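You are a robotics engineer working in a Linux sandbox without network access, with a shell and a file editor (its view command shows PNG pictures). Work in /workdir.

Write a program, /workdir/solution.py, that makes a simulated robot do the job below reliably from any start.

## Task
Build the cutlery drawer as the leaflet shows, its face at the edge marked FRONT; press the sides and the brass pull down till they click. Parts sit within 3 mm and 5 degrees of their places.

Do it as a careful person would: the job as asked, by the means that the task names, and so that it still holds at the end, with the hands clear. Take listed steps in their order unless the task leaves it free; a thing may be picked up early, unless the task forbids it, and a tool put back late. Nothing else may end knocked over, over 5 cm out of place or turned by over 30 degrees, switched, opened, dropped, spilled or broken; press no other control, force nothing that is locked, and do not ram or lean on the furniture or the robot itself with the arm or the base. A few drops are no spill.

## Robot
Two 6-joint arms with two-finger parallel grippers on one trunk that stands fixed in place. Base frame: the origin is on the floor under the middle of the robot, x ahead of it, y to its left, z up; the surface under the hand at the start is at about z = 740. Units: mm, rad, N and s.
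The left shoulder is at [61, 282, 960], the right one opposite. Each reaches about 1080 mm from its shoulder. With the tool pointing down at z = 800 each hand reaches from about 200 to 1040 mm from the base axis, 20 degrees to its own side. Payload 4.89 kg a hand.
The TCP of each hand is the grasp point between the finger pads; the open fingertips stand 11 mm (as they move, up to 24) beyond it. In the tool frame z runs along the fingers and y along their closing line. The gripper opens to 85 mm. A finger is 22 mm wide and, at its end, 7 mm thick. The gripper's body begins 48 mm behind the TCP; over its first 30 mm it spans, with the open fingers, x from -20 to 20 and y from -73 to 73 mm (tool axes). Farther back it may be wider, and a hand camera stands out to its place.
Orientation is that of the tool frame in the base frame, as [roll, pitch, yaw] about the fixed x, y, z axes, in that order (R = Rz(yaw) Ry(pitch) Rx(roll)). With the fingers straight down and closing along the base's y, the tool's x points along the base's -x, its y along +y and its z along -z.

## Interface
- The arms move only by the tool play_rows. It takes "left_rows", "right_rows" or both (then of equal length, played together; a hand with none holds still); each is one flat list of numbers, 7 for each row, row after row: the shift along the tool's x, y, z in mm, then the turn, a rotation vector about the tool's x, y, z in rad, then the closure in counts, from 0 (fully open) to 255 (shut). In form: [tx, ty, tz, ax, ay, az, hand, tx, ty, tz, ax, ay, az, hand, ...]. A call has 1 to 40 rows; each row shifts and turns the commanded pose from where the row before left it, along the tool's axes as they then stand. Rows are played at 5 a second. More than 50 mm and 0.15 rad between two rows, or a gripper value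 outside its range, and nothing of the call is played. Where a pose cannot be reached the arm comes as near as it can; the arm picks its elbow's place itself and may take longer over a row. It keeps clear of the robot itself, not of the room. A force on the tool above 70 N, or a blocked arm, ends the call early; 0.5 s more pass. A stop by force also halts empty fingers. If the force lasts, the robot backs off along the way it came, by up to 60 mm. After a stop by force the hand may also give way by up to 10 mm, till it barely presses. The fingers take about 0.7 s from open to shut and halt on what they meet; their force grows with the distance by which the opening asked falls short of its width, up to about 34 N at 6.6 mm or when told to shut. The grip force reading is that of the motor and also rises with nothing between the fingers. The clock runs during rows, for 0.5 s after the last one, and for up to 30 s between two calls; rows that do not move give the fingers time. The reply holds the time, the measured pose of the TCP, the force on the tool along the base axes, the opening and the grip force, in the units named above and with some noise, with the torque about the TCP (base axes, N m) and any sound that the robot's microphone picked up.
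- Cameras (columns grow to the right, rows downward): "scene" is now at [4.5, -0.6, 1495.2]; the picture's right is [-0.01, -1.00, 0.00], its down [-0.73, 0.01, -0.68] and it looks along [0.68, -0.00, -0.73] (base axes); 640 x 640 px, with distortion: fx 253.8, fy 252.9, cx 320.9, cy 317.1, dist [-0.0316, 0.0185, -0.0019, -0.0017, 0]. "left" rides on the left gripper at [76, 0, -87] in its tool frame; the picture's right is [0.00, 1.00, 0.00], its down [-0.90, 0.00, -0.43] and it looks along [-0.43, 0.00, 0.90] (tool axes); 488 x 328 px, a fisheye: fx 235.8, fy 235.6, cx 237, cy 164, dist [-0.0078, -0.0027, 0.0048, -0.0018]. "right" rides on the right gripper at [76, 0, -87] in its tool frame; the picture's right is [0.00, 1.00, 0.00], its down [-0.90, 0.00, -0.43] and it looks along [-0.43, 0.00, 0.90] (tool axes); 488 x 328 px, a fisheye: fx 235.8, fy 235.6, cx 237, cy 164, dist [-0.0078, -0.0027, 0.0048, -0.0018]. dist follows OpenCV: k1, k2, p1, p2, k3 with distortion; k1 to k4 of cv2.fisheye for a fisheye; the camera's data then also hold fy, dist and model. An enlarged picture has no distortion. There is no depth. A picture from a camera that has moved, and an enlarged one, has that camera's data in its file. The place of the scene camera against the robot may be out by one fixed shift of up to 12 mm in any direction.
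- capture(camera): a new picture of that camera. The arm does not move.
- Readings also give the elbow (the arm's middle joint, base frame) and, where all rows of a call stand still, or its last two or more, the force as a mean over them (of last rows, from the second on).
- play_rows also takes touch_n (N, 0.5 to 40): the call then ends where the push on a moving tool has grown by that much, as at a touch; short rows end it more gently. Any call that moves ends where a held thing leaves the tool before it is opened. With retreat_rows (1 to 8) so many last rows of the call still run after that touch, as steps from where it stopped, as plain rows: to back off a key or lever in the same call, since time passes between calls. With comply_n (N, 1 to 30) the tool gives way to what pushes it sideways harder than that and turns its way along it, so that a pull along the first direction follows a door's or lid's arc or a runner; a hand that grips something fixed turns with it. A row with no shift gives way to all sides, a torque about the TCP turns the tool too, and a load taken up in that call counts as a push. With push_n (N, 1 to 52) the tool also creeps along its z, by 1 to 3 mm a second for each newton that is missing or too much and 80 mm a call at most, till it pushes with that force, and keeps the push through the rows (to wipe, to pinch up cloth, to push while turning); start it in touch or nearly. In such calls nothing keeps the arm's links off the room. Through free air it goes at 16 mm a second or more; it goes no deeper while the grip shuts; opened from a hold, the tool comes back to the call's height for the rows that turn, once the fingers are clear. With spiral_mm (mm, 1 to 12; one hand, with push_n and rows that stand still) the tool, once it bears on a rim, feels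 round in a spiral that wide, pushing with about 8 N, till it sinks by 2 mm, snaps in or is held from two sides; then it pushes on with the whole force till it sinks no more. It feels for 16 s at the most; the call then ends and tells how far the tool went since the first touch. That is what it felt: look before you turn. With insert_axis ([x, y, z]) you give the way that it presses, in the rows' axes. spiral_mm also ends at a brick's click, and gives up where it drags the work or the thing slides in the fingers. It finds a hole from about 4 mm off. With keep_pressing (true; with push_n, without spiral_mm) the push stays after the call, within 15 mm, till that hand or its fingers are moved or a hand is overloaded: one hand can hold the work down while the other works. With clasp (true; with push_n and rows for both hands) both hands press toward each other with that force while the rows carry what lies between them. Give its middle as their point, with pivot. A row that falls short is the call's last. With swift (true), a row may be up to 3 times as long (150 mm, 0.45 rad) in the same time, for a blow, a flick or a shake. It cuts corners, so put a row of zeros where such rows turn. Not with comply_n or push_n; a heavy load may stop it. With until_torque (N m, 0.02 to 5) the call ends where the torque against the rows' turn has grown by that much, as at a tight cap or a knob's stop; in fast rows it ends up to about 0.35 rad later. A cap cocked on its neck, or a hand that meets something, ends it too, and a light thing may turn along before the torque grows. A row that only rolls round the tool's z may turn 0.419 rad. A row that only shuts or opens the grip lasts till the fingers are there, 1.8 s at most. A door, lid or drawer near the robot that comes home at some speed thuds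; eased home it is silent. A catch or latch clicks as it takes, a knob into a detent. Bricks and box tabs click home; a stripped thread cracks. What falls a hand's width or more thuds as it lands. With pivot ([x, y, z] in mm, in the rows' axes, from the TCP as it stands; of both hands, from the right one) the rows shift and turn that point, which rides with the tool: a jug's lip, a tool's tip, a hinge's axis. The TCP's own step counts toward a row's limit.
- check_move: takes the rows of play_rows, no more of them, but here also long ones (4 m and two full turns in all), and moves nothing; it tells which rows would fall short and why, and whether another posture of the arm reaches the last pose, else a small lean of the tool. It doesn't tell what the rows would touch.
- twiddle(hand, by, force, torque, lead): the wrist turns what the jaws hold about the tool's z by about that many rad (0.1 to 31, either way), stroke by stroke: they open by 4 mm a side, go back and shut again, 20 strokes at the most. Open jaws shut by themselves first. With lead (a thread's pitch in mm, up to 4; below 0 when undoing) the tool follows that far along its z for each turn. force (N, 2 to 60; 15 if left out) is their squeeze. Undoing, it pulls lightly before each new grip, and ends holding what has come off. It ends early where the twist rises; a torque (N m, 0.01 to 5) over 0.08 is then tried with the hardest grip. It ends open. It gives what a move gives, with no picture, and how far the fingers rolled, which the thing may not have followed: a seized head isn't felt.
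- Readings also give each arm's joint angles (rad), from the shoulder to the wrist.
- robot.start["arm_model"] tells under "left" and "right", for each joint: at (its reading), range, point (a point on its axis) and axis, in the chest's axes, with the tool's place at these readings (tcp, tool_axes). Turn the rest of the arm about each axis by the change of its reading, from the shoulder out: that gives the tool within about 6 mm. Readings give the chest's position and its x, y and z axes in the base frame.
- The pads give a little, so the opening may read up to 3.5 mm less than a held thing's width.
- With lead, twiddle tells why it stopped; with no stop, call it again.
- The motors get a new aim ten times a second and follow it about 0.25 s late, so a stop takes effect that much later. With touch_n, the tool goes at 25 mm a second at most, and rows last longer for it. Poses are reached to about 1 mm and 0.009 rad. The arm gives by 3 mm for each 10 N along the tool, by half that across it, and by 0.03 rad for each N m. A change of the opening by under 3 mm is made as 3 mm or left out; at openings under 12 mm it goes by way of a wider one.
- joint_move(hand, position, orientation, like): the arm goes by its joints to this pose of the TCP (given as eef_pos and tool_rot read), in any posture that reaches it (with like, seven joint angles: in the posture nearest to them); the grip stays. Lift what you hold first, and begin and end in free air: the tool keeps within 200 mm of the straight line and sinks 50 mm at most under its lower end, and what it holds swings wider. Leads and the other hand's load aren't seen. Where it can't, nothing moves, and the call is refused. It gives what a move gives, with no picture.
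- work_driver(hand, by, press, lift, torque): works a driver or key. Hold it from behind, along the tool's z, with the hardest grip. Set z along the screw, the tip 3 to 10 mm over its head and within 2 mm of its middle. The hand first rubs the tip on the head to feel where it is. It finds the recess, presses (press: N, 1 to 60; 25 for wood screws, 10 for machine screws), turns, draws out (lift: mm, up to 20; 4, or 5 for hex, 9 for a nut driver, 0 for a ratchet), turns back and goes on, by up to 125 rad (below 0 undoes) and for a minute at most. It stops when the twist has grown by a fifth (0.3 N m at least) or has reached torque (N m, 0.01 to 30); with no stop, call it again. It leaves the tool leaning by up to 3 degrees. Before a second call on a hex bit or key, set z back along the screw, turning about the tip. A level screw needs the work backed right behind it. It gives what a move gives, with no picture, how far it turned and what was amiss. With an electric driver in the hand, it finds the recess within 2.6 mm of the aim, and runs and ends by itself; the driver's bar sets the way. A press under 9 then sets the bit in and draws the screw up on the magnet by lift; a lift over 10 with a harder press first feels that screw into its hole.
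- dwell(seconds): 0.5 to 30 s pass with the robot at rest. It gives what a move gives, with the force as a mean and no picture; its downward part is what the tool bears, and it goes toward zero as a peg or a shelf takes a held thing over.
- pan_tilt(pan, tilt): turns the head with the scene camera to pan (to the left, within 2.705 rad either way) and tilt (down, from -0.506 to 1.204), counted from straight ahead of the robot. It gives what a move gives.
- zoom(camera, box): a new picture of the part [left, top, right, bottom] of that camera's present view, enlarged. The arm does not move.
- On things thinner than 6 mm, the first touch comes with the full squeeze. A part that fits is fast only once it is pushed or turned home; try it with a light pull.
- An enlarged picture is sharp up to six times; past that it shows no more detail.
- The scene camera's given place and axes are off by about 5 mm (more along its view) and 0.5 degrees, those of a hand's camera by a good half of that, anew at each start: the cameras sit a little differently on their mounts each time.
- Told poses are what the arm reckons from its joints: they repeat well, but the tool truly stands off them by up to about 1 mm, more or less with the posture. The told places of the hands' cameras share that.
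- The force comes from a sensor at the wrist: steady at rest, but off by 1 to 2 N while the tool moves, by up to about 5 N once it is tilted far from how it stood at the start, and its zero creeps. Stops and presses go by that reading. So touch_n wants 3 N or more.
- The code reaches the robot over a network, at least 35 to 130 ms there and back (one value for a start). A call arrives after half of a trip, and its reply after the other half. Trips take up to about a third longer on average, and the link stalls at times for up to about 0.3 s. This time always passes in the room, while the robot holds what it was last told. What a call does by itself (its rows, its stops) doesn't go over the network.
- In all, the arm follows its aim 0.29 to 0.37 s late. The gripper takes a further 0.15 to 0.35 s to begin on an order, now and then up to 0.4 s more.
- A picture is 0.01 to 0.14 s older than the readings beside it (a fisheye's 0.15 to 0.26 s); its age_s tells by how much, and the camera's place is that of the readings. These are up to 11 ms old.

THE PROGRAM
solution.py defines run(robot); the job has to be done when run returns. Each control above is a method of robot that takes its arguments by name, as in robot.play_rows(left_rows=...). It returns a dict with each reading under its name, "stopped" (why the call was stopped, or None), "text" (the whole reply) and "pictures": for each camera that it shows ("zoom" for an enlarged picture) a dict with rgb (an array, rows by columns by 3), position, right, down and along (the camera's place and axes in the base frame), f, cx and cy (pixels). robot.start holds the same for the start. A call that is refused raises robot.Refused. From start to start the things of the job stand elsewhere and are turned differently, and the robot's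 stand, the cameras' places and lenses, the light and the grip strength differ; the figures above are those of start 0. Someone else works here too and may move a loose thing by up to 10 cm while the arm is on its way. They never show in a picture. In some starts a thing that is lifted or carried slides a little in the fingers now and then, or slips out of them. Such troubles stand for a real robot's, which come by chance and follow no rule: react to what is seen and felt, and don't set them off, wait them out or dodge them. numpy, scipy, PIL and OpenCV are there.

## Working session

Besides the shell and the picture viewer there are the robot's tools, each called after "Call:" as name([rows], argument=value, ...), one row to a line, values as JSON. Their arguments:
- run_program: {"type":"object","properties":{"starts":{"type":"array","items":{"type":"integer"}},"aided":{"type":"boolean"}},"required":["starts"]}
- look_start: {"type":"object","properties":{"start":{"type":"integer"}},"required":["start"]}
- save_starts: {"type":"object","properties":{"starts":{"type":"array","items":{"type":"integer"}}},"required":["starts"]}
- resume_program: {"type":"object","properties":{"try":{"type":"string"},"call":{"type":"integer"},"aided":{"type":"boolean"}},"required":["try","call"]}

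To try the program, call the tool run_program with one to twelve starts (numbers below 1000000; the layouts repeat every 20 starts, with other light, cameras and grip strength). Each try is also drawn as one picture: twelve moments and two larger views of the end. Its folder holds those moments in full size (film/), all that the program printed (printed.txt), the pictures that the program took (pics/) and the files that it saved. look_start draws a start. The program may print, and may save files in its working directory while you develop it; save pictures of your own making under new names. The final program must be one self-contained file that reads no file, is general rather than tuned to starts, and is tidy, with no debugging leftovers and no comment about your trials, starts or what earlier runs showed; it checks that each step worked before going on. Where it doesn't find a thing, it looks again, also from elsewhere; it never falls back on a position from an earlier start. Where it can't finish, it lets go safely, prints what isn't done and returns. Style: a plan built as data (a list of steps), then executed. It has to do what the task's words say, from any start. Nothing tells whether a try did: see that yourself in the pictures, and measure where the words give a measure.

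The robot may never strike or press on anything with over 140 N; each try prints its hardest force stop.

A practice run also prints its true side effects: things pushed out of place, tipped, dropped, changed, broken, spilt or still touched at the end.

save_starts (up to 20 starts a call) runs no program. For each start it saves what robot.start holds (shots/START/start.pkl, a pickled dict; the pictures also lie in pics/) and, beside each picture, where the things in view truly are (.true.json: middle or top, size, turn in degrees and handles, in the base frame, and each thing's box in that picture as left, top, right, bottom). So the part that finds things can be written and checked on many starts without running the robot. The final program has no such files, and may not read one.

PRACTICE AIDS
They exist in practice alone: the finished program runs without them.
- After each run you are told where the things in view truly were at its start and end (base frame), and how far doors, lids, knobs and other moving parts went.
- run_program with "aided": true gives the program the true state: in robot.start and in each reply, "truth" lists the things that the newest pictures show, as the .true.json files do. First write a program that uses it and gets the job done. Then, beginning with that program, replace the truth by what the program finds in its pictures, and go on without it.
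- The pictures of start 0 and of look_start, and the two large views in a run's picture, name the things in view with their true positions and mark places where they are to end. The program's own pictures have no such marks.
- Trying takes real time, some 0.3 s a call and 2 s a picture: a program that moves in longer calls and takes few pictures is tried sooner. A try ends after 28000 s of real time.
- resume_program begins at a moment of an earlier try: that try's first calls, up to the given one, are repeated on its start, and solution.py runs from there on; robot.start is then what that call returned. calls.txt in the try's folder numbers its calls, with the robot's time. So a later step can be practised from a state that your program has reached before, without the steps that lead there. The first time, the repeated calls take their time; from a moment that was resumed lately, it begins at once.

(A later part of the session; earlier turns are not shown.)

```bash
cd /workdir && cat src/90_plan.py src/95_run.py
```

```text
# ---------------------------------------------------------------------------------------------
# The leaflet's steps
# ---------------------------------------------------------------------------------------------

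@dataclass(eq=False)
class Step:
    """A part and its seat.  The rims are the heights over the seat at which the part enters
    holes or grooves.  It starts down in front of its seat by the lead, to keep it off its
    neighbours.  Just over its seat it moves to and fro by the rub, to drop into a notch."""
    part: str
    seat: np.ndarray
    rims: tuple
    lead: float = 0.0
    rub: float = 0.0


ACROSS = np.pi / 2
ASSEMBLY = [
    Step("left side", seat("left side", -123, 0, yaw=ACROSS), (9,)),
    Step("right side", seat("right side", 123, 0, yaw=ACROSS), (9,)),
    Step("inner front", seat("inner front", 0, -123), (68,)),
    Step("back", seat("back", 0, 123), (68,)),
    Step("cross divider", seat("cross divider", 0, 58), (68,)),
    *(Step("long divider", seat("long divider", x, -32.5, yaw=ACROSS), (68, 45))
      for x in LONG_SLOTS),
    *(Step("short divider", seat("short divider", x, 90.5, yaw=ACROSS), (68, 45))
      for x in SHORT_SLOTS),
    Step("face", seat("face", 0, -145.2, foot=3), (77, 20), lead=2.5),
    Step("pull", seat("pull", 0, -153.4, foot=82), (16,), rub=3.5),
    Step("till", seat("till", 0, 88, foot=57), (23,), lead=1.5),
]


# ---------------------------------------------------------------------------------------------
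# Carrying out the plan
# ---------------------------------------------------------------------------------------------

ATTEMPTS = 12
TOLERANCE = 2.0


def park(cell, part, onward=None, site=None):
    """Set the part down clear of the drawer and of its way to a new site; returns whether there
    was a way to."""
    bottom = cell.world.bottom
    site = bottom.pose if site is None else site
    keep_clear = (swept(bottom.shape.boxes, bottom.pose, site).grown(-30)
                  + finished_drawer(ASSEMBLY).at(site))
    transfer = plan_parking(cell.arms, cell.world, part, keep_clear, onward)
    if transfer:
        pick(cell, transfer, part)
        set_down(cell, transfer.arm, transfer.goal)
    return transfer is not None


def pass_on(cell, part, goal):
    """Get the part from one hand into the other; returns whether there was a way to."""
    handover = plan_handover(cell.arms, cell.world, part, goal)
    if handover:
        hand_over(cell, part, *handover)
    return handover is not None


def draw_out(cell, part):
    """Draw the part to where it is easier to take; returns whether there was a way to."""
    plan = None if holder(cell.arms, part) else plan_drag(cell.arms, cell.world, part)
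    if plan:
        (place, way), before = plan, part.pose[:3, 3]
        drag(cell, part, place, way, 8)
        part.lose()
        get_clear(cell)
        find(cell, part)
        followed = np.linalg.norm(part.pose[:3, 3] - before) > 25
        part.snags = () if followed else (*part.snags, unit(way))
    return plan is not None


def prepare(cell):
    """Clear a site that the arms reach well, bring the bottom there and read its print."""
    world, bottom = cell.world, cell.world.bottom
    if world.drawer_doubted:
        look_at_drawer(cell)
    find_lost(cell)
    site = plan_site(cell.arms, world, ASSEMBLY)
    log('site', site[:2, 3] - bottom.pose[:2, 3])
    hindrances = in_the_way(world, site, ASSEMBLY) + [arm.load for arm in cell.arms if arm.load]
    for part in reversed(dict.fromkeys(hindrances)):
        cell.part = part
        if not park(cell, part, site=site):
            draw_out(cell, part)
            raise Setback(f"the {part.name} is in the way")
    way, cell.part = site[:3, 3] - bottom.pose[:3, 3], None
    if np.linalg.norm(way) > 10:
        drag(cell, bottom, top_of(bottom) + 60 * unit(way), way, 20)
    read_front(cell, look_at_drawer(cell))
    room, planned_room = (room_to_build(world, pose, ASSEMBLY) for pose in (bottom.pose, site))
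    if apart(bottom.shape, bottom.pose, site) > 35 or room < min(3, planned_room - 3):
        raise Setback("the bottom isn't at its site")


def fetch(cell, part, step):
    """Get the part into a hand that can seat it; returns the transfer that is left to do."""
    world = cell.world
    for _ in range(4):
        goal = world.bottom.pose @ step.seat
        transfer = plan_transfer(cell.arms, world, part, goal)
        if transfer:
            pick(cell, transfer, part)
            return transfer
        if not (park(cell, part, onward=goal) or pass_on(cell, part, goal)
                or draw_out(cell, part) or park(cell, part)):
            break
    if not holder(cell.arms, part):
        for doubted in [other for other in world.loose if other.boxes().gap(part.boxes()) < 25]:
            doubted.lose()
    raise Setback(f"no hand can take the {part.name} to its seat")


def secure(cell, part, step):
    """Press the part home and make sure that it is; returns whether it is."""
    world = cell.world
    seat = inverse(world.bottom.pose) @ nearest_alike(
        part.shape, world.bottom.pose @ step.seat, part.pose)
    fast = click_home(cell, [part, *world.built])
    off = inspect(cell, part, seat)
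    if part.shape.catches:
        return fast
    if np.hypot(*off[:2]) > TOLERANCE or np.abs(off[3:]).max() > 0.06:
        return False
    if abs(off[2]) < TOLERANCE:
        return True
    part.pose = upright(part.shape, part.pose)
    fingers = gripper_boxes(0).at(press(cell, part, (0, 0), GENTLE))
    return fingers.gap(part.shape.boxes.at(world.bottom.pose @ seat)) < TOLERANCE


def nearly_seated(cell, part, step):
    goal = cell.world.bottom.pose @ step.seat
    off = np.abs(difference(nearest_alike(part.shape, part.pose, goal), goal))
    limits = 4, 4, min(12, step.rims[-1] - 2), 0.1, 0.1, 0.05
    return not holder(cell.arms, part) and np.all(off < limits)


def build_in(cell, step):
    """Take a part to its seat, unless it is there, and see it home."""
    world = cell.world
    part = cell.part = world.next_part(step.part)
    if world.drawer_doubted:
        look_at_drawer(cell)
    if cell.clicked:
        part.pose = world.bottom.pose @ step.seat
    if not holder(cell.arms, part):
        find_lost(cell)
    if part.pose is None:
        find(cell, part)
    if not (nearly_seated(cell, part, step) and secure(cell, part, step)):
        transfer = fetch(cell, part, step)
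        log('transfer', transfer.arm.side, transfer.cost)
        insert(cell, transfer.arm, step, inverse(world.bottom.pose) @ transfer.goal)
        if not secure(cell, part, step):
            raise Setback(f"the {part.name} doesn't go home")
    part.seat, cell.part = step.seat, None
    world.set_drawer(world.bottom.pose)


def check_catches(cell):
    if not click_home(cell, cell.world.built):
        raise Setback("not all catches were heard to click")


def finish(cell):
    """Set down what is still held, and take the hands away."""
    for arm in cell.arms:
        if arm.load and not park(cell, arm.load):
            lay_down(cell, arm)
    get_clear(cell)
    for arm in cell.arms:
        cell.rest(arm)


def start_afresh(cell):
    """Set down what is held, take the hands away, and doubt the drawer and the part at issue."""
    cell.world.drawer_doubted = True
    finish(cell)
    if cell.part and cell.part.pose is not None:
        cell.part.lose()


def persist(cell, action, *arguments):
    """Carry out an action, and after a setback try it again; afresh, if that setback has come
    before.  Returns the last setback if all attempts fail, else None."""
    troubles = []
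    for _ in range(ATTEMPTS):
        try:
            if troubles:
                get_clear(cell)
                if troubles.count(troubles[-1]) % 2 == 0:
                    start_afresh(cell)
            action(cell, *arguments)
            return None
        except Setback as setback:
            log('SETBACK', setback)
            print(f"Setback: {setback}.")
            troubles.append(str(setback))
    return troubles[-1]


PLAN = [("finding the parts", survey), ("laying out the bottom", prepare),
        *((f"building in the {step.part}", build_in, step) for step in ASSEMBLY),
        ("making sure of the catches", check_catches)]


def run(robot):
    cell = Cell(robot, [step.part for step in ASSEMBLY])
    for index, (_, action, *arguments) in enumerate(PLAN):
        trouble = persist(cell, action, *arguments)
        if trouble:
            print(f"Given up: {trouble}. Not done: {', '.join(name for name, *_ in PLAN[index:])}.")
            break
    trouble = persist(cell, finish)
    if trouble:
        print(f"The hands aren't clear: {trouble}.")
```

```bash
cd /workdir && cat src/70_planning.py
```

```text
# ---------------------------------------------------------------------------------------------
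# Planning of grasps, ways and places
# ---------------------------------------------------------------------------------------------

WIDEST_GRASP = 70.0
GRASP_DEPTHS = (32.0, 24.0, 17.0, 13.5)
GRASP_TILTS = (0.0, -0.17, 0.17, -0.35, 0.35, -0.52, 0.52, -0.7, 0.7)
GRASP_OFFSETS = (0.0, -20.0, 20.0, -40.0, 40.0, -70.0, 70.0)
LEAST_SLOPE, GOOD_SLOPE = 0.3, 0.7
TRAVEL_MARGIN = 20.0
MEETING_PLACES = ((0.0, 0.0), (-150.0, 1.5), (150.0, 1.5))


@dataclass
class Grasp:
    """The tool's pose in the part's frame, the width held and the opening to come with."""
    tool: np.ndarray
    width: float
    opening: int
    cost: float


@lru_cache(maxsize=None)
def grasps(name, axis, sign):
    """The grasps that come at the shape along one of its axes, the firmest first."""
    shape, found = SHAPES[name], []
    inward = sign * np.eye(3)[axis]
    for centre, half in zip(shape.holds.centres, shape.holds.halves):
        deepest = 2 * half[axis] - 2
        depths = sorted({min(depth, deepest) for depth in GRASP_DEPTHS})
        for closing, flip in itertools.product({0, 1, 2} - {axis}, (1, -1)):
            width, across = 2 * half[closing], flip * np.eye(3)[closing]
            along = np.cross(across, inward)
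            frame = np.eye(4)
            frame[:3] = np.column_stack([along, across, inward, centre - half[axis] * inward])
            for depth, tilt, offset in itertools.product(depths, GRASP_TILTS, GRASP_OFFSETS):
                if width > WIDEST_GRASP or abs(offset) > max(abs(half @ along) - 25, 0):
                    continue
                tip = shift(offset + depth / 2 * np.tan(tilt), 0, depth - 11 * abs(np.sin(tilt)))
                tool = frame @ tip @ spin(Y, tilt) @ shift(z=-tip_reach(width))
                cost = (6 * abs(tilt) + abs(offset + centre @ along) / 14
                        + abs(centre @ across) / 20 + (depths[-1] - depth) / 7)
                found.append(Grasp(tool, width, int(width + (18 if width > 15 else 14)), cost))
                found.append(Grasp(tool, width, int(width + 8), cost + 1.5))
    return sorted(found, key=lambda grasp: grasp.cost)


def grasps_from_above(part):
    """The grasps along those of the part's axes that slope enough, the firmest first."""
    found = (grasps(part.name, axis, -np.sign(slope))
             for axis, slope in enumerate(part.pose[2, :3]) if abs(slope) > LEAST_SLOPE)
    return sorted(sum(found, []), key=lambda grasp: grasp.cost)


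def raised(pose, height):
    return shift(z=height) @ pose


def clearance(boxes, obstacles):
    return min(boxes.gap(obstacles), boxes.lowest() - TABLE)


def free_height(boxes, obstacles, margin):
    """How far the boxes have to rise to be clear of the obstacles."""
    return next((height for height in np.arange(margin, 200.0, 2.0)
                 if boxes.at(shift(z=height)).gap(obstacles) >= margin), 200.0)


def holder(arms, part):
    return next((arm for arm in arms if arm.load is part), None)


class Spot:
    """A pose at which a part is to be taken or let go, with the obstacles there."""

    def __init__(self, shape, pose, obstacles):
        self.pose, self.own, self.obstacles = pose, shape.boxes.at(pose), obstacles
        self.lift = free_height(self.own, obstacles, 6.0) + 12
        self.least_slope = GOOD_SLOPE if np.abs(pose[2, :3]).max() > 0.97 else LEAST_SLOPE

    def cost(self, arm, grasp):
        """What it costs the arm to use this grasp here; infinite if it can't."""
        tool, strain = self.pose @ grasp.tool, 0.0
        slope = -tool[2, 2]
        for pose in (tool, raised(tool, self.lift), tool @ shift(z=-60)):
            posture = arm.posture(pose)
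            strain = max(strain, posture.strain)
            if slope < self.least_slope or not posture.easy:
                return np.inf
        gripper, links = gripper_boxes(grasp.opening), arm.posture(tool).boxes().grown(12)
        fingers = (gripper + gripper_boxes(round(grasp.width))).at(tool)
        if gripper.at(tool).gap(self.own) < 1 or (fingers + links).lowest() < TABLE + 1:
            return np.inf
        hand = joined(gripper.at(tool @ shift(z=-back)) for back in (0, 20, 45))
        room = (hand + links).gap(self.obstacles, 6.0)
        if room < 1.2:
            return np.inf
        return strain + max(0, 6 - room) / 2 + 25 * max(0, GOOD_SLOPE - slope)


@dataclass
class Transfer:
    """Which arm holds a part, how, and the pose at which it takes it or lets go of it."""
    arm: Arm
    grasp: Grasp
    goal: np.ndarray
    cost: float


def cost_of_misses(part, tool):
    """What it costs to grasp at a pose like those at which the hand got no hold."""
    count = sum(abs(tool[:3, 1] @ miss[:3, 1]) > 0.9 and np.linalg.norm((tool - miss)[:3, 3]) < 15
                for miss in part.misses)
    return 2.0 * count if count < 3 else np.inf


def ways_to_hold(arms, obstacles, part):
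    """The ways to take the part where it is, the firmest first; or the way it is held."""
    arm = holder(arms, part)
    if arm:
        yield Transfer(arm, replace(arm.grasp, tool=inverse(arm.hold), cost=0.0), part.pose, 0.0)
        return
    spot = Spot(part.shape, part.pose, obstacles)
    for grasp, arm in itertools.product(grasps_from_above(part), arms):
        cost = grasp.cost + spot.cost(arm, grasp) + cost_of_misses(part, part.pose @ grasp.tool)
        if np.isfinite(cost):
            yield Transfer(arm, grasp, part.pose, cost)


def ways_to_seat(arms, obstacles, name, goal):
    """The ways to hold a part at its goal, or at a pose that is alike."""
    for turn in SHAPES[name].symmetries:
        yield from ways_to_hold(arms, obstacles, Part(name, goal @ turn))


def plan_transfer(arms, world, part, goal, holds=None):
    """The best way to take the part to the goal, or to a pose that is alike; or None."""
    obstacles = world.obstacles(without=[part])
    spots = [Spot(part.shape, goal @ turn, obstacles) for turn in part.shape.symmetries]
    best = Transfer(None, None, None, np.inf)
    for hold in ways_to_hold(arms, obstacles, part) if holds is None else holds:
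        arm, grasp = hold.arm, hold.grasp
        if grasp.cost > best.cost:
            break
        for spot in spots:
            turns = [arm.posture(pose @ grasp.tool).turn for pose in (part.pose, spot.pose)]
            cost = hold.cost + spot.cost(arm, grasp) + 0.15 * abs(turns[1] - turns[0])
            if cost < best.cost:
                best = Transfer(arm, grasp, spot.pose, cost)
    return best if best.arm else None


def varied(holds, count):
    """The best of the holds, but only one for each place and slant of a hand."""
    chosen = {}
    for hold in sorted(holds, key=lambda hold: hold.cost):
        tool = hold.grasp.tool
        mark = *np.rint(tool[:3, :3].ravel() * 2), *np.rint(tool[:3, 3] @ tool[:3, :2] / 15)
        chosen.setdefault((hold.arm.side, *mark), hold)
    return list(chosen.values())[:count]


def plan_meeting(world, part, giver, taker, aside, roll):
    """A pose of the part above the table at which both hands can hold it, so far aside and rolled
    about the line between the wrists; None if there is none."""
    tools = giver.grasp.tool, taker.grasp.tool
    across = unit(carry(tools[1], -240 * Z) - carry(tools[0], -240 * Z))
    down = tools[0][:3, 2] + tools[1][:3, 2] - 0.1 * tools[0][:3, 0]
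    ahead = unit(np.cross(down, across))
    frame = np.eye(4)
    frame[:3, :3] = np.column_stack([ahead, across, np.cross(ahead, across)])
    facing = spin(Y, roll) @ spin(Z, np.pi * (giver.arm.sign > 0)) @ inverse(frame)
    obstacles = world.obstacles(without=[part])
    leans = sorted(itertools.product((0, -0.4, 0.4), (0, -0.4, 0.4), (0, -0.4, 0.4, -0.8, 0.8)),
                   key=np.linalg.norm)
    for height, lean, ahead in itertools.product((140, 190, 250), leans, (170, 90)):
        pose = make_pose((world.table[0, 0] + ahead, aside, TABLE + height), lean) @ facing
        sides = []
        for hold in (giver, taker):
            poses = [pose @ hold.grasp.tool @ shift(z=-back) for back in (0, 110)]
            postures = [hold.arm.posture(tool) for tool in poses]
            if all(posture.easy and posture.strain < 0.5 for posture in postures):
                sides.append((joined(gripper_boxes(hold.grasp.opening).at(tool) for tool in poses),
                              joined(posture.boxes() for posture in postures)))
        if len(sides) == 2 and sides[0][1].gap(sides[1][1]) > 30 and clearance(
                joined([*sides[0], *sides[1], part.shape.boxes.at(pose)]), obstacles) > 30:
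            return pose
    return None


def keep_apart(holds):
    """Whether these are holds of two hands that come at a part without meeting each other."""
    hands = (joined(gripper_boxes(hold.grasp.opening).at(hold.grasp.tool @ shift(z=-back))
                    for back in (0, 25, 50)) for hold in holds)
    return holds[0].arm is not holds[1].arm and Boxes.gap(*hands, 13.0) > 12


def plan_handover(arms, world, part, goal):
    """How one hand takes the part, where it passes it on, and how the other seats it; or None."""
    obstacles = world.obstacles(without=[part])
    pairs = itertools.product(varied(ways_to_hold(arms, obstacles, part), 60),
                              varied(ways_to_seat(arms, obstacles, part.name, goal), 60))
    pairs = filter(keep_apart, sorted(pairs, key=lambda pair: pair[0].cost + pair[1].cost))
    for place, (giver, taker) in itertools.product(MEETING_PLACES, itertools.islice(pairs, 30)):
        meeting = plan_meeting(world, part, giver, taker, *place)
        if meeting is not None:
            return giver, meeting, taker
    return None


def finished_drawer(steps):
    return SHAPES["bottom"].boxes + joined(SHAPES[step.part].boxes.at(step.seat) for step in steps)


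def reach_to_spare(arm, name, pose, lift):
    """The arm's spare reach with the tool pointing down at the part's top, lifted."""
    return arm.posture(look_down(pose[:3, 3] + (SHAPES[name].half[2] + lift) * Z)).spare


def swept(boxes, start, goal):
    """The boxes at several points of a straight push from the start to the goal."""
    return joined(boxes.at(moved_to(start, place))
                  for place in np.linspace(start[:3, 3], goal[:3, 3], 5))


def in_the_way(world, site, steps):
    """The loose parts that would hinder the bottom's way to the site or the work there."""
    path = swept(world.bottom.shape.boxes, world.bottom.pose, site)
    drawer = finished_drawer(steps).at(site)
    return [part for part in world.loose if not world.racked(part)
            and (part.boxes().gap(path) < 12 or part.boxes().gap(drawer, 80) < 50)]


def room_to_build(world, site, steps):
    """How far the finished drawer would stay from the racks and the leaflet."""
    return finished_drawer(steps).at(site).gap(world.obstacles(without=world.parts))


def rehearse(arms, world, site, steps):
    """The cost of all transfers with the bottom at the site."""
    world, total = world.imagined(), 0.0
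    for part in in_the_way(world, site, steps):
        part.pose = None
    world.set_drawer(site)
    for step in steps:
        part, goal = world.next_part(step.part), site @ step.seat
        if not any(ways_to_seat(arms, world.obstacles(without=[part]), part.name, goal)):
            total += 100
        elif part.pose is not None:
            transfer = plan_transfer(arms, world, part, goal)
            total += min(transfer.cost if transfer else np.inf, 20 if world.racked(part) else 8)
        part.pose, part.seat = goal, step.seat
    return total


def plan_site(arms, world, steps):
    """Where on the table the arms can best build the drawer."""
    start, finished, bottom = world.bottom.pose, finished_drawer(steps), world.bottom.shape.boxes
    movable = [part for part in world.loose if not world.racked(part)]
    fixed = world.obstacles(without=[world.bottom, *movable])
    room = min(bottom.at(start).gap(fixed) - 2, 10)
    fetchers = {part.name: [arm for arm in arms if reach_to_spare(arm, part.name, part.pose, 0) > 0]
                for part in world.loose if part not in movable}
    options = []
    for dx, dy in itertools.product(range(48, -300, -12), range(-120, 121, 20)):
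        site = shift(dx, dy) @ start
        overhang = world.table[0, 0] - bottom.at(site).corners()[..., 0].min()
        if (dx or dy) and (overhang > 15 or swept(bottom, start, site).gap(fixed) < room):
            continue
        spares = np.array([max(reach_to_spare(arm, step.part, site @ step.seat, 70)
                               for arm in fetchers.get(step.part) or arms) for step in steps])
        cost = (np.sum(np.maximum(25 - spares, 0) ** 2) / 600 + max(0, overhang + 75) ** 2 / 1300
                + max(0, 40 - finished.at(site).gap(fixed)) / 8 + np.hypot(dx, dy) / 100
                + max(0, 16 - room_to_build(world, site, steps))
                + 2 * bool(dx or dy) + 3 * len(in_the_way(world, site, steps)))
        options.append((cost, site))
    options.sort(key=lambda option: option[0])
    best, least = start, np.inf
    for cost, site in options[:40:2]:
        if cost > options[0][0] + (least - 20) / 4 + 1:
            break
        total = cost + rehearse(arms, world, site, steps)
        if total < least:
            best, least = site, total
    return best


def plan_parking(arms, world, part, keep_clear, onward=None):
    """A transfer that sets the part down, as it stands, at a free spot; if an onward goal is
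    given, at one from which it can be taken there."""
    obstacles = world.obstacles(without=[part])
    holds = varied(ways_to_hold(arms, obstacles, part), 40)
    holds.sort(key=lambda hold: hold.grasp.cost)
    arm = holder(arms, part)
    rest = moved_to(squared(POINT_DOWN @ arm.hold if arm else part.pose), (0, 0, 0))
    rest = spin(Z, heading(part.pose) - heading(rest)) @ rest
    rest = raised(rest, TABLE - part.shape.boxes.at(rest).lowest())
    topples = part.shape.hull.at(rest).lowest() > TABLE + 1
    seatings = holds if onward is None else list(ways_to_seat(arms, obstacles, part.name, onward))
    if not holds or not seatings or (topples and onward is not None):
        return None
    bases = [np.array([arm.base[:2] for arm in {way.arm for way in ways}])
             for ways in (holds, seatings)]
    spots = []
    for x, y in itertools.product(range(440, 960, 25), range(-700, 701, 35)):
        remoteness = max(np.linalg.norm(group - (x, y), axis=1).min() for group in bases)
        cost = np.linalg.norm(part.pose[:2, 3] - (x, y)) + 2 * max(0, remoteness - 750)
        if remoteness < 950:
            spots += [(cost + 30 * abs(turn), x, y, turn) for turn in np.arange(-3, 5) * np.pi / 4]

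    def leads_on(pose):
        holds_there = ways_to_hold(arms, obstacles, Part(part.name, pose))
        return plan_transfer(arms, world, part, onward, holds_there) is not None

    taken = obstacles + keep_clear
    for margin in (65.0, 40.0, 25.0):
        poses = (shift(x, y) @ spin(Z, turn) @ rest for _, x, y, turn in sorted(spots))
        free = (pose for pose in poses for boxes in [part.shape.hull.at(pose)]
                if world.on_table(boxes, 25) and boxes.gap(taken, margin) == margin)
        for pose in itertools.islice(free, 0, 180, 3):
            transfer = plan_transfer(arms, world, part, pose, holds)
            if transfer and (onward is None or leads_on(transfer.goal)):
                return transfer
    return None


def toward_base(arm, place):
    return unit((arm.base - place) * (1, 1, 0))


def leaning_out(arm, place, lean, turn, aside=0.0):
    """The tool at a place, pointing down but for leans away from the arm's base and aside."""
    outward = -toward_base(arm, place)
    tool = look_down((0, 0, 0), np.arctan2(outward[1], outward[0]) + turn)
    return moved_to(make_pose(turn=lean * np.cross(outward, Z) + aside * outward) @ tool, place)


def viewpoint(arm, target, distance, turn, obstacles):
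    """A pose of the tool, well above the table, from which its camera looks at the target."""
    moving = arm.moving() if arm.load else gripper_boxes(FULL_OPENING)
    for lean in np.arange(0, 0.85, 0.05):
        pose = leaning_out(arm, target, lean, turn)
        pose = moved_to(pose, 2 * target - carry(pose @ CAMERA_MOUNT, distance * Z))
        pose = raised(pose, max(0, TABLE + 138 - moving.at(pose).lowest()))
        if arm.posture(pose).easy and moving.at(pose).gap(obstacles) > 25:
            return pose
    return None


def plan_fingertip(arms, places, obstacles, dragged):
    """An arm and a pose that sets its shut fingertips on the first of the places, with room to
    carry them on to the others and what is dragged along; None if there is none."""
    options = []
    for arm, lean, aside, turn in itertools.product(
            arms, np.arange(10) / 10, (0, -0.3, 0.3), np.arange(-4, 8) * np.pi / 6):
        pose = leaning_out(arm, places[0], lean, turn, aside) @ shift(z=-tip_reach(0))
        pose = raised(pose, places[0][2] - gripper_boxes(0)[:4].at(pose).lowest())
        poses = [shift(*(place - places[0])) @ pose for place in places]
        postures = [arm.posture(raised(pose, height)) for pose in poses for height in (-15, 30)]
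        if all(posture.easy for posture in postures):
            hands = [gripper_boxes(0).at(raised(pose, 6)) for pose in poses]
            room = min(joined([*hands, postures[0].boxes().grown(8)]).gap(obstacles, 6.0),
                       hands[0].gap(dragged), hands[0][4:].lowest() - TABLE - 14)
            cost = (8 * np.hypot(lean, aside) + max(posture.strain for posture in postures) - room
                    + 0.1 * abs(postures[0].turn - arm.posture(arm.pose).turn)
                    + np.linalg.norm(arm.pose[:3, 3] - places[0]) / 400)
            options += [(cost, arm, pose)] if room > 0 else []
    return min(options, key=lambda option: option[0])[1:] if options else None


def top_of(part):
    """The point of the part's upper face that lies over its middle."""
    above = part.pose[:3, 3] + 500 * Z
    return above - part.shape.hull.at(part.pose).depths(above, -Z[None]) * Z


def behind(part, way):
    """A spot on the table from which fingertips that go this way sweep the part along."""
    far = part.pose[:3, 3] - 500 * unit(way)
    rim = far + part.shape.hull.at(part.pose).depths(far, unit(way)[None]) * unit(way)
    return np.r_[(rim - 24 * unit(way))[:2], TABLE]


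def plan_drag(arms, world, part):
    """A place for the fingertips, behind the part or else on it, and a way from there that brings
    it to where it is easier to take, or at least off other things; or None.  The part should
    brush little and go along its length, and not the way it has snagged."""
    obstacles, half, options = world.obstacles(without=[part]), part.shape.half, []
    grid = np.mgrid[-1:1:21j, -1:1:5j, -1:1:5j].reshape(3, -1).T * half
    points, core = carry(part.pose, grid), part.shape.hull.grown(-half / 2)

    def brushing(way):
        return np.mean([obstacles.grown(margin).contain(points + way) for margin in (-3, 3, 12)])

    def cost_at(pose):
        holds = ways_to_hold(arms, obstacles.grown(8), Part(part.name, pose))
        shadow = carry(pose, grid) * (1, 1, 0) + (TABLE + 15) * Z
        return min((hold.cost for hold in itertools.islice(holds, 8)),
                   default=60 + 60 * obstacles.grown(10).contain(shadow).mean())

    for angle, length in itertools.product(np.arange(12) * np.pi / 6, (50, 90, 140)):
        way = length * spin(Z, heading(part.pose) + angle)[:3, 0]
        goal = shift(*way) @ part.pose
        brushed = [brushing(share * way) for share in np.linspace(0, 1, 8)]
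        if (world.on_table(core.at(goal), 45) and max(brushed) < brushed[0] + 0.02
                and all(unit(way) @ snag < 0.8 for snag in part.snags)):
            effort = length * (0.01 + 0.2 * np.mean(brushed)) + 20 * brushed[0] * abs(np.sin(angle))
            cost = cost_at(goal) + effort
            options += [(cost, behind(part, way), way + 10 * unit(way)),
                        (cost + 4, top_of(part), way)]
    present = cost_at(part.pose)
    options.sort(key=lambda option: option[0])
    return next(((place, way) for cost, place, way in options if cost < present and plan_fingertip(
        arms, np.linspace(place, place + way, 6), obstacles, part.boxes())), None)


def within_reach(arm, pose):
    """The pose, drawn toward the arm's base till the arm reaches it."""
    for distance in range(0, 400, 10):
        nearer = shift(*(distance * toward_base(arm, pose[:3, 3]))) @ pose
        if arm.posture(nearer).spare > 8:
            return nearer
    return pose


def plan_route(arm, goal, obstacles):
    """Poses to go through to the goal, low but clear of the obstacles; None if there are none."""
    start, moving = arm.aim, arm.moving()
    ends = [(end[:3, 3], max(clearance(moving.at(end), obstacles), 0)) for end in (start, goal)]

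    def free(pose):
        posture = arm.posture(pose)
        wanted = min(gap - 1 + max(0, np.linalg.norm(pose[:3, 3] - place) - 60) / 4
                     for place, gap in ends)
        return (posture.feasible and posture.boxes().gap(obstacles) > 10
                and clearance(moving.at(pose), obstacles) >= min(wanted, TRAVEL_MARGIN))

    def passable(corners):
        ways = (arm.way(first, second, 25.0, 0.12) for first, second in zip(corners, corners[1:]))
        return all(free(pose) for way in ways for pose in way)

    def routes():
        yield [goal]
        heights = np.arange(min(start[2, 3], goal[2, 3]), 1150, 12.0)
        overheads = [[within_reach(arm, raised(end, max(0, height - end[2, 3])))
                      for end in (start, goal)] for height in heights]
        for first, last in overheads:
            way = arm.way(first, last)
            middle = way[len(way) // 2]
            yield [first, last, goal]
            yield [first, shift(*(100 * toward_base(arm, middle[:3, 3]))) @ middle, last, goal]
        random = np.random.default_rng(0)
        for first, last in random.choice(overheads + [[start, goal]], 150):
            turned, moved = random.choice([first, *arm.way(first, last)], 2)
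            detour = moved_to(turned, moved[:3, 3] + random.uniform((-200, -200, 0), 200))
            yield [first, detour, last, goal]

    return next((corners for corners in routes() if passable([start, *corners])), None)
```

```bash
cd /workdir && cat src/85_skills.py src/20_shapes.py
```

```text
# ---------------------------------------------------------------------------------------------
# What the hands do
# ---------------------------------------------------------------------------------------------

def slid(sinks, tilts, slips):
    """The fit of a load that may have sunk, turned and slipped along between the pads."""
    return Refit((1.5, 0.7, 4.0, 0.0005, 0.05, 0.0005),
                 [[shift(z=-sink) @ spin(Y, tilt) for sink in sinks for tilt in tilts],
                  [shift(slip) for slip in slips]])


STILL_HELD = Refit((0.4, 0.05, 0.6, 0.0005, 0.002, 0.0005), [[shift()]], DOUBTFUL)
SLID = slid((0, 6), (0, -0.07, 0.07, -0.18, 0.18), (0, -2.5, 2.5))
SLID_FAR = slid((-6, 0, 6, 12, 18), (0, -0.1, 0.1, -0.26, 0.26), range(-48, 49, 3))
SEATED = Refit((1.5, 1.5, 4.0, 0.03, 0.03, 0.01),
               [[shift(z=rise) for rise in (0, 5, 11)] + [shift(y=off) for off in (-9, -4, 4, 9)]])
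NUDGES = ((0, 0), (0, 0), (0, -1.5), (0, 1.5), (2, 0), (-2, 0), (0, -2.8), (0, 2.8))
SHAKES = ((0, 0, -1), (1.2, 0, -1.5), (0, 1.2, -1.5), (-1.2, 0, -2), (0, -1.2, -2), (0, 0, -3),
          (0, 0, -4.5))
SHOWING_ROOM = ((0, 0), (40, 0), (0, 40), (40, 80), (100, 80), (170, 80))
LOOK_DISTANCE = 110.0
GIVE = 0.26
FIRM, GENTLE = 50.0, 12.0


def stand_off(cell, tool, opening):
    """The tool's pose, backed off till the fingers, open or shut, are clear of everything."""
    obstacles, fingers = cell.world.obstacles(), gripper_boxes(opening) + gripper_boxes(0)
    poses = [tool @ shift(z=-back) for back in np.arange(15.0, 120.0, 3.0)]
    return next((pose for pose in poses if fingers.at(pose).gap(obstacles) > 6), poses[-1])


def close_on(arm, part, grasp):
    """Slide the open fingers over the part and shut them on it."""
    start = arm.aim
    met = arm.touch(part.pose @ grasp.tool, 8)
    if not met:
        arm.set_opening(0)
    if met or abs(arm.opening - grasp.width) > 3.5:
        part.misses += (part.pose @ grasp.tool,)
        arm.set_opening(grasp.opening)
        arm.move(start, step=15.0)
        raise Setback(f"the {arm.side} hand got no hold of the {part.name}")
    error = difference(arm.pose, part.pose @ grasp.tool) * (1, 0, 1, 0, 1, 0)
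    arm.load, arm.grasp = part, grasp
    arm.hold = inverse(grasp.tool @ make_pose(error[:3], error[3:]))


def take(cell, arm, part, grasp):
    """Look at the part from some way off and from close by, then take hold of it."""
    arm.set_opening(grasp.opening)
    cell.travel(arm, within_reach(arm, part.pose @ grasp.tool @ shift(z=-LOOK_DISTANCE)))
    pictures, least = cell.close_ups(arm, part), 0.3 if holder(cell.arms, part) else 0.42
    confirm(cell.world, part, pictures, least)
    cell.travel(arm, stand_off(cell, part.pose @ grasp.tool, grasp.opening))
    confirm(cell.world, part, cell.close_ups(arm, part), least, earlier=pictures)
    arm.move(stand_off(cell, part.pose @ grasp.tool, grasp.opening))
    close_on(arm, part, grasp)


def let_go(cell, arm):
    """Open the fingers and draw them off the part."""
    arm.load = None
    arm.set_opening(arm.grasp.opening)
    arm.move(stand_off(cell, arm.aim, arm.grasp.opening), step=15.0)


def lift(cell, arm):
    """Raise the load straight up till it is free."""
    part, start = arm.load, arm.aim
    height = free_height(part.boxes(), cell.world.obstacles(without=[part]), 6.0) + 10
    if arm.touch(raised(start, height), 15):
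        arm.touch(start, 15)
        let_go(cell, arm)
        raise Setback(f"the {part.name} is stuck")


def pick(cell, transfer, part):
    """Pick the part up, unless the arm holds it already."""
    if transfer.arm.load is not part:
        cell.engage(transfer.arm)
        take(cell, transfer.arm, part, transfer.grasp)
        lift(cell, transfer.arm)


def show_load(cell, arm):
    """If the scene camera sees a thin load edge on, turn it; returns whether it was turned."""
    place, obstacles = arm.load.pose[:3, 3], cell.world.obstacles(without=[arm.load])
    sight = unit(cell.overview.eye - place)
    if arm.grasp.width > 20 or abs(arm.aim[:3, 1] @ sight) > 0.4:
        return False
    for (inward, rise), turn in itertools.product(SHOWING_ROOM, (0.5, -0.5, 0.8, -0.8, 1.2, -1.2)):
        nearer = place + inward * toward_base(arm, place) + rise * Z
        pose = shift(*nearer) @ spin(Z, turn) @ shift(*-place) @ arm.aim
        posture = arm.posture(pose)
        if (abs(pose[:3, 1] @ sight) > 0.5 and clearance(arm.moving().at(pose), obstacles) > 12
                and posture.easy and abs(posture.turn - arm.posture(arm.aim).turn) < 2):
            cell.travel(arm, pose)
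            return True
    return False


def measure_load(cell, arm, with_drawer=False, edge_on=False):
    """Measure how the load sits between the pads, along which it may have slid."""
    world, part, tool = cell.world, arm.load, arm.pose
    pictures = cell.close_ups(arm, part, [part, *world.built] if with_drawer else [part])
    drawer = measure_drawer(world, pictures, [pictures[-1].mount]) if with_drawer else []
    pivot = tool @ shift(z=6) @ spin(Y, np.arctan2(tool[2, 0], tool[2, 2]))
    refits = [STILL_HELD, SLID, SLID_FAR] if edge_on else [SLID, SLID_FAR]
    measure_part(world, part, pictures, pivot, refits, drawer)
    arm.hold = inverse(tool) @ part.pose


def set_down(cell, arm, goal):
    """Carry the load to a place on the table and leave it there."""
    part = arm.load
    cell.travel(arm, raised(goal, TRAVEL_MARGIN + 5) @ inverse(arm.hold))
    show_load(cell, arm)
    measure_load(cell, arm)
    cell.travel(arm, raised(goal, 8) @ inverse(arm.hold))
    arm.touch(raised(goal, -6) @ inverse(arm.hold), 4)
    part.pose = goal
    let_go(cell, arm)


def lay_down(cell, arm):
    """Lower the load where it is till it is borne, and leave it to settle."""
    part = arm.load
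    arm.touch(raised(arm.aim, TABLE - arm.moving().at(arm.aim).lowest()), 5)
    let_go(cell, arm)
    part.lose()


def hand_over(cell, part, giver, meeting, taker):
    """Pass the part from one hand to the other."""
    pick(cell, giver, part)
    cell.travel(giver.arm, meeting @ inverse(giver.arm.hold))
    measure_load(cell, giver.arm)
    expected = part.pose
    try:
        take(cell, taker.arm, part, taker.grasp)
    finally:
        fingers = gripper_boxes(giver.grasp.opening).at(giver.arm.pose)
        if part.pose is None or fingers.gap(part.boxes()) < 1:
            part.pose = expected
        giver.arm.hold = inverse(giver.arm.pose) @ part.pose
    let_go(cell, giver.arm)
    cell.travel(giver.arm, giver.arm.aim @ shift(z=-50))
    cell.rest(giver.arm)


def line_up(cell, arm, tool_at, height):
    """Bring the load to this height over its seat, and correct its place by sight."""
    world, part = cell.world, arm.load
    cell.travel(arm, tool_at(height + 20))
    edge_on = show_load(cell, arm)
    measure_load(cell, arm, with_drawer=True)
    if edge_on:
        cell.travel(arm, tool_at(height + 20))
    for _ in range(4):
        arm.move(tool_at(height))
        expected = inverse(world.bottom.pose) @ part.pose
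        measure_load(cell, arm, with_drawer=True, edge_on=edge_on)
        if apart(part.shape, inverse(world.bottom.pose) @ part.pose, expected) < 1.5:
            break
    arm.move(tool_at(height))


def ease_down(arm, tool_at, way, free):
    """Lower the load through heights and offsets, and at the last one give way to what pushes it
    aside.  Returns how much harder it is borne than when it hung free."""
    for _ in range(4):
        poses = [tool_at(*place) for place in way for _ in range(2)]
        if arm.play(poses + poses[-1:] * 4, touch_n=20):
            return np.inf
        push, way = arm.force - free, way[-1:]
        log('   rim', way[0][0], 'force', push, arm.link.readings[arm.side + "_moment"])
        if np.hypot(*push[:2]) < 1.1:
            break
        arm.hold = inverse(arm.aim) @ shift(*-unit(push * (1, 1, 0))) @ arm.aim @ arm.hold
    return push[2]


def pass_rim(arm, tool_at, rim):
    """Ease the load past a rim, shaking it a little, and in a deep groove also past its taper;
    returns whether it goes freely."""
    arm.play([arm.aim] * 6)
    free, shakes = arm.force, [(rim + z, x, y) for x, y, z in SHAKES]
    return (not arm.touch(tool_at(rim + 1.5), 8) and ease_down(arm, tool_at, shakes, free) < 1.4
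            and (rim < 40 or ease_down(arm, tool_at, [(rim - 7,), (rim - 10,)], free) < 6))


def insert(cell, arm, step, seat):
    """Hold the load over its seat, line it up by sight and lower it in.  If it catches on a rim,
    try again, later also a little aside."""
    world, part, top = cell.world, arm.load, step.rims[0]

    def tool_at(height, x=0.0, y=0.0):
        over = shift(x, y - step.lead * np.clip(height / top, 0, 1), height)
        return world.bottom.pose @ over @ seat @ shift(*nudge) @ inverse(arm.hold)

    cell.engage(arm)
    for nudge in NUDGES:
        line_up(cell, arm, tool_at, top + 5)
        seen = arm.hold
        if all(pass_rim(arm, tool_at, rim) for rim in step.rims):
            if step.rub:
                arm.touch(tool_at(1), 5)
                arm.play([tool_at(1, step.rub * x) for x in (0, 0.5, 1, 1, 0, -1, -1, -1, 0, 0)])
            arm.touch(tool_at(-3), 20 if part.shape.catches else 10)
        short = (inverse(world.bottom.pose) @ part.pose)[2, 3] - seat[2, 3]
        log('   short %.1f' % short, nudge)
        if cell.clicked or short < min(step.rims[-1] / 2, 12):
            return let_go(cell, arm)
        arm.hold = seen
        arm.move(raised(arm.aim, top + 20 - short), step=14.0)
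    world.drawer_doubted = True
    raise Setback(f"the {part.name} doesn't go in")


def fingertip_on(cell, places, dragged=()):
    """Set shut fingertips on the first of the places; returns their arm and its force reading
    from before the touch."""
    plan = plan_fingertip(cell.arms, places, cell.world.obstacles(without=dragged),
                          joined(part.boxes() for part in dragged))
    if plan is None:
        raise Setback("no hand reaches the place to press on")
    arm, pose = plan
    cell.engage(arm)
    arm.set_opening(0)
    if arm.opening > 3.5:
        arm.set_opening(arm.opening + 18)
        raise Setback(f"something is still between the fingers of the {arm.side} hand")
    cell.travel(arm, raised(pose, 15))
    free = arm.force
    if not arm.touch(raised(pose, -12), 5):
        arm.move(raised(pose, 15))
        raise Setback("there was nothing to press on")
    return arm, free


def press(cell, part, place, force):
    """Press on a place on the part's top, harder and harder up to the force or till it clicks.
    The push is aimed into the bottom, so as not to lever the drawer.  Returns the tool's pose."""
    bottom, point = cell.world.bottom.pose, carry(part.pose, (*place, part.shape.half[2]))
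    foot = carry(bottom, np.clip(carry(inverse(bottom), point), -123, 123) * (1, 1, 0))
    arm, free = fingertip_on(cell, [point])
    start, latched = arm.aim, cell.link.latched
    excess = gripper_boxes(0).at(start).gap(part.boxes())
    log('   excess at touch %.1f' % excess)
    if excess > 3.2:
        part.pose = raised(part.pose, excess)
        raise Setback(f"the {part.name} stands higher than it seemed")
    for _ in range(12):
        push = arm.force - free
        wanted = min(push[2] + 20, force + 7) * unit(point - foot)
        log('   pressing', arm.pose[:3, 3] - start[:3, 3], arm.aim[:3, 3] - start[:3, 3], push, 'wanted', wanted)
        if (push[2] > force or cell.link.latched != latched
                or arm.play([shift(*(GIVE * (push - wanted))) @ arm.aim] * 3)):
            break
    pressed = arm.pose
    log('   pressed', arm.pose[:3, 3] - start[:3, 3], arm.force - free, 'excess %.1f' % gripper_boxes(0).at(pressed).gap(part.boxes()))
    arm.move(start, raised(start, 15), step=15.0)
    return pressed


def click_home(cell, parts):
    """Press on the first of the parts, and on all of them if a catch has popped open, till all
    catches hold; returns whether they do."""
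    parts = [part for part in parts if part.shape.catches]
    suspects = parts if cell.link.popped else parts[:1]
    for part, place in ((part, place) for part in suspects for place in part.shape.catches):
        if cell.link.latched < len(parts):
            press(cell, part, place, FIRM)
    return cell.link.latched >= len(parts)


def drag(cell, part, place, way, force):
    """Draw a part over the table with the fingertips, from a place on its top or behind it."""
    arm, _ = fingertip_on(cell, np.linspace(place, place + way, 6), [part])
    if place[2] > TABLE:
        poses = arm.way(arm.aim, shift(*way) @ arm.aim, max(5.0, np.linalg.norm(way) / 36))
        arm.play([arm.aim] * 3 + poses, push_n=force, touch_n=force + 18)
    else:
        arm.move(raised(arm.aim, 3))
        arm.touch(shift(*way) @ arm.aim, force + 10)
    part.pose = shift(*way) @ part.pose
    arm.move(raised(arm.aim, 30), step=15.0)


def inspect(cell, part, seat):
    """Look at a part in its seat; returns its shift and turn from there."""
    world, place = cell.world, part.pose[:3, 3]
    arm = min(cell.arms, key=lambda arm: np.linalg.norm(arm.aim[:3, 3] - place))
    if np.linalg.norm(arm.aim[:3, 3] - place) < 150:
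        cell.travel(arm, within_reach(arm, arm.aim @ shift(z=-60)))
    else:
        cell.view(arm, place, 220)
    pictures = cell.close_ups(arm, part, [part, *world.built])
    drawer = measure_drawer(world, pictures, [pictures[-1].mount])
    part.pose = world.bottom.pose @ seat
    score = measure_part(world, part, pictures, part.pose, [SEATED], drawer)
    if score < 0.35 and not cell.clicked:
        part.lose()
        raise Setback(f"the {part.name} isn't in its seat")
    log('   off', (difference(part.pose, world.bottom.pose @ seat) * K6).round(1))
    return difference(part.pose, world.bottom.pose @ seat)


def get_clear(cell):
    """Raise the hands that are low."""
    world = cell.world
    for arm in cell.arms:
        arm.aim = arm.pose
        boxes = arm.moving().at(arm.aim)
        if boxes.lowest() < TABLE + 110:
            height = free_height(boxes, world.obstacles(without=[arm.load]), 8.0)
            arm.touch(raised(arm.aim, height + (0 if arm.load else 15)), 15)
        if not arm.load and arm.aim[2, 3] < TABLE + 140:
            cell.travel(arm, within_reach(arm, raised(arm.aim, TABLE + 150 - arm.aim[2, 3])))


# ---------------------------------------------------------------------------------------------
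# The parts.  Each has x along its length, y across it and z up, about its middle.
# ---------------------------------------------------------------------------------------------

HALF_TURN = {"x": spin(X, np.pi), "y": spin(Y, np.pi), "z": spin(Z, np.pi)}


@dataclass
class Edges:
    """Points on a shape's edges.  The normals of the two faces that meet there are as long as
    these faces are wide.  Details are the edges that tell the shape from its likes."""
    points: np.ndarray
    tangents: np.ndarray
    normals: np.ndarray
    details: np.ndarray

    def __getitem__(self, which):
        return Edges(*(values[which] for values in vars(self).values()))

    def __add__(self, other):
        return Edges(*map(np.concatenate, zip(vars(self).values(), vars(other).values())))

    def at(self, pose):
        turn = pose[:3, :3].T
        return Edges(carry(pose, self.points), self.tangents @ turn, self.normals @ turn,
                     self.details)


def convex_edges(solid, cuts, hull, spacing):
    """The outer edges of what is left of the solid boxes once the cuts are taken away.  Those
    that aren't also edges of the hull are details."""
    boxes = solid + cuts
    points, axes, halves = [], [], []
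    for centre, half in zip(boxes.centres, boxes.halves):
        for axis, signs in itertools.product(range(3), itertools.product((-1, 1), repeat=2)):
            count = max(int(2 * half[axis] / spacing), 2 * int(half[axis] > 1.2))
            for along in (np.arange(count) + 0.5) / max(count, 1) * 2 - 1:
                points.append(centre + half * np.roll([along, *signs], axis))
                axes.append(np.roll(np.eye(3), -axis, 0))
                halves.append(half)
    points, axes, halves = np.array(points), np.array(axes), np.array(halves)
    sides = np.array(list(itertools.product((-1.0, 1.0), repeat=2)))
    probes = [points + 0.1 * side @ axes[:, 1:] for side in sides]
    filled = np.array([solid.contain(probe) & ~cuts.contain(probe) for probe in probes]).T
    widths = np.maximum(2 * axes[:, [2, 1]] @ halves[..., None], 4)
    normals = -sides[filled.argmax(1)][:, :, None] * axes[:, 1:] * widths
    details = np.isclose(np.abs(points), hull.halves).sum(1) < 2
    return Edges(points, axes[:, 0], normals, details)[filled.sum(1) == 1]


def hole_rim(centre, radius):
    angles = np.linspace(0, 2 * np.pi, 12, endpoint=False)
    outward = np.c_[np.cos(angles), np.sin(angles), 0 * angles]
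    return Edges(centre + radius * outward, np.cross(Z, outward),
                 np.tile(2 * radius * Z, (12, 2, 1)), np.ones(12, bool))


class Shape:
    """A kind of part: its colour, its solid boxes, the boxes to hold it by, its edges, the half
    turns that leave it alike and, if it clicks home, the places on its top to press on."""

    def __init__(self, colour, size, solid=None, cuts=(), alike="", spacing=4.0, catches=()):
        self.colour, self.half, self.catches = colour, np.array(size) / 2, catches
        self.hull = self.holds = Boxes(np.zeros(3), np.eye(3), self.half)
        self.boxes = self.hull if solid is None else Boxes.spans(*solid)
        self.edges = convex_edges(self.boxes, Boxes.spans(*cuts), self.hull, spacing)
        self.symmetries = [np.eye(4)] + [HALF_TURN[axis] for axis in alike]


def grooves(size, side, places, width, depth):
    _, y, z = np.array(size) / 2
    return [(x - width / 2, x + width / 2, side * y, side * (y - depth), -z, z) for x in places]


def board(colour, size, front_grooves=(), back_grooves=(), alike="y"):
    """A board whose corners are tapered to lead it into its grooves."""
    cuts = grooves(size, -1, front_grooves, 8.6, 4) + grooves(size, 1, back_grooves, 8.6, 4)
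    shape = Shape(colour, size, cuts=cuts, alike=alike, spacing=3.0)
    points = shape.edges.points
    inside = shape.half - np.abs(points)
    near_end, near_top = np.clip(1 - inside[:, 0] / 10, 0, 1), np.clip(1 - inside[:, 2] / 8, 0, 1)
    points[:, 0] -= np.sign(points[:, 0]) * 2.0 * near_end * near_top
    points[:, 1] *= 1 - 1.4 / shape.half[1] * near_end * near_top
    return shape


def side_shape(inner_face):
    size = (270, 14, 68)
    dowels = [(x - 3.5, x + 3.5, -3.5, 3.5, -43, -34) for x in (-100, 100)]
    return Shape("pine", size, [(-135, 135, -7, 7, -34, 34), *dowels],
                 grooves(size, inner_face, (-123, 58, 123), 12.6, 5), spacing=3.0,
                 catches=((0, 0), (-100, 0), (100, 0)))


def bottom_shape():
    shape = Shape("pine", (260, 270, 12), alike="z")
    for x, y in itertools.product((-123, 123), (-100, 100)):
        shape.edges += hole_rim((x, y, 6), 4.3)
    return shape


def face_shape():
    hooks = [(side * 95, side * 115, *span) for side in (-1, 1)
             for span in ((9.5, 32.5, 29.5, 31.5), (29, 32.5, 9.5, 29.5))]
    shape = Shape("white", (290, 19, 95), [(-145, 145, -9.5, 9.5, -47.5, 47.5), *hooks],
                  [(-26, 26, -9.5, 9.5, 44.5, 47.5)], spacing=3.0)
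    shape.holds += Boxes.spans(*((x - 10, x + 10, 9.5, 32.5, 9.5, 31.5) for x in (-105, 105)))
    return shape


def till_shape():
    walls = [(-114, 114, side * 23, side * 28, -7, 11) for side in (-1, 1)]
    walls += [(x - 3, x + 3, -23, 23, -7, 11) for x in (-111, 0, 111)]
    shape = Shape("pine", (228, 56, 22), [(-114, 114, -28, 28, -11, -7), *walls], alike="z")
    shape.holds = shape.hull + shape.boxes[[1, 2, 4]]
    return shape


def pull_shape():
    legs = [(-25, 25, *span, -8, 5) for span in ((-21, -18.8), (-4, -1.3), (18.3, 21))]
    tapers = [(-25, 25, *span, -8, -4.5) for span in ((-2.7, -1.3), (18.3, 19.7))]
    return Shape("brass", (50, 42, 16), [(-25, 25, -21, 21, 5, 8), *legs],
                 [(-25, 25, -4.6, -3.6, 7.6, 8), *tapers], spacing=2.0, catches=((0, 9), (0, 7)))


LONG_SLOTS, SHORT_SLOTS = (-58, 0, 58), (-38.7, 38.7)
SHAPES = {
    "bottom": bottom_shape(),
    "left side": side_shape(-1),
    "right side": side_shape(1),
    "inner front": board("pine", (241.4, 12, 68), back_grooves=LONG_SLOTS),
    "back": board("pine", (241.4, 12, 68), front_grooves=SHORT_SLOTS),
    "cross divider": board("walnut", (241.4, 12, 45), LONG_SLOTS, SHORT_SLOTS),
    "long divider": board("walnut", (176.4, 8, 45), alike="xyz"),
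    "short divider": board("walnut", (60.4, 8, 45), alike="xyz"),
    "face": face_shape(),
    "pull": pull_shape(),
    "till": till_shape(),
    "leaflet": Shape("white", (430, 4, 305), spacing=8.0),
}
```

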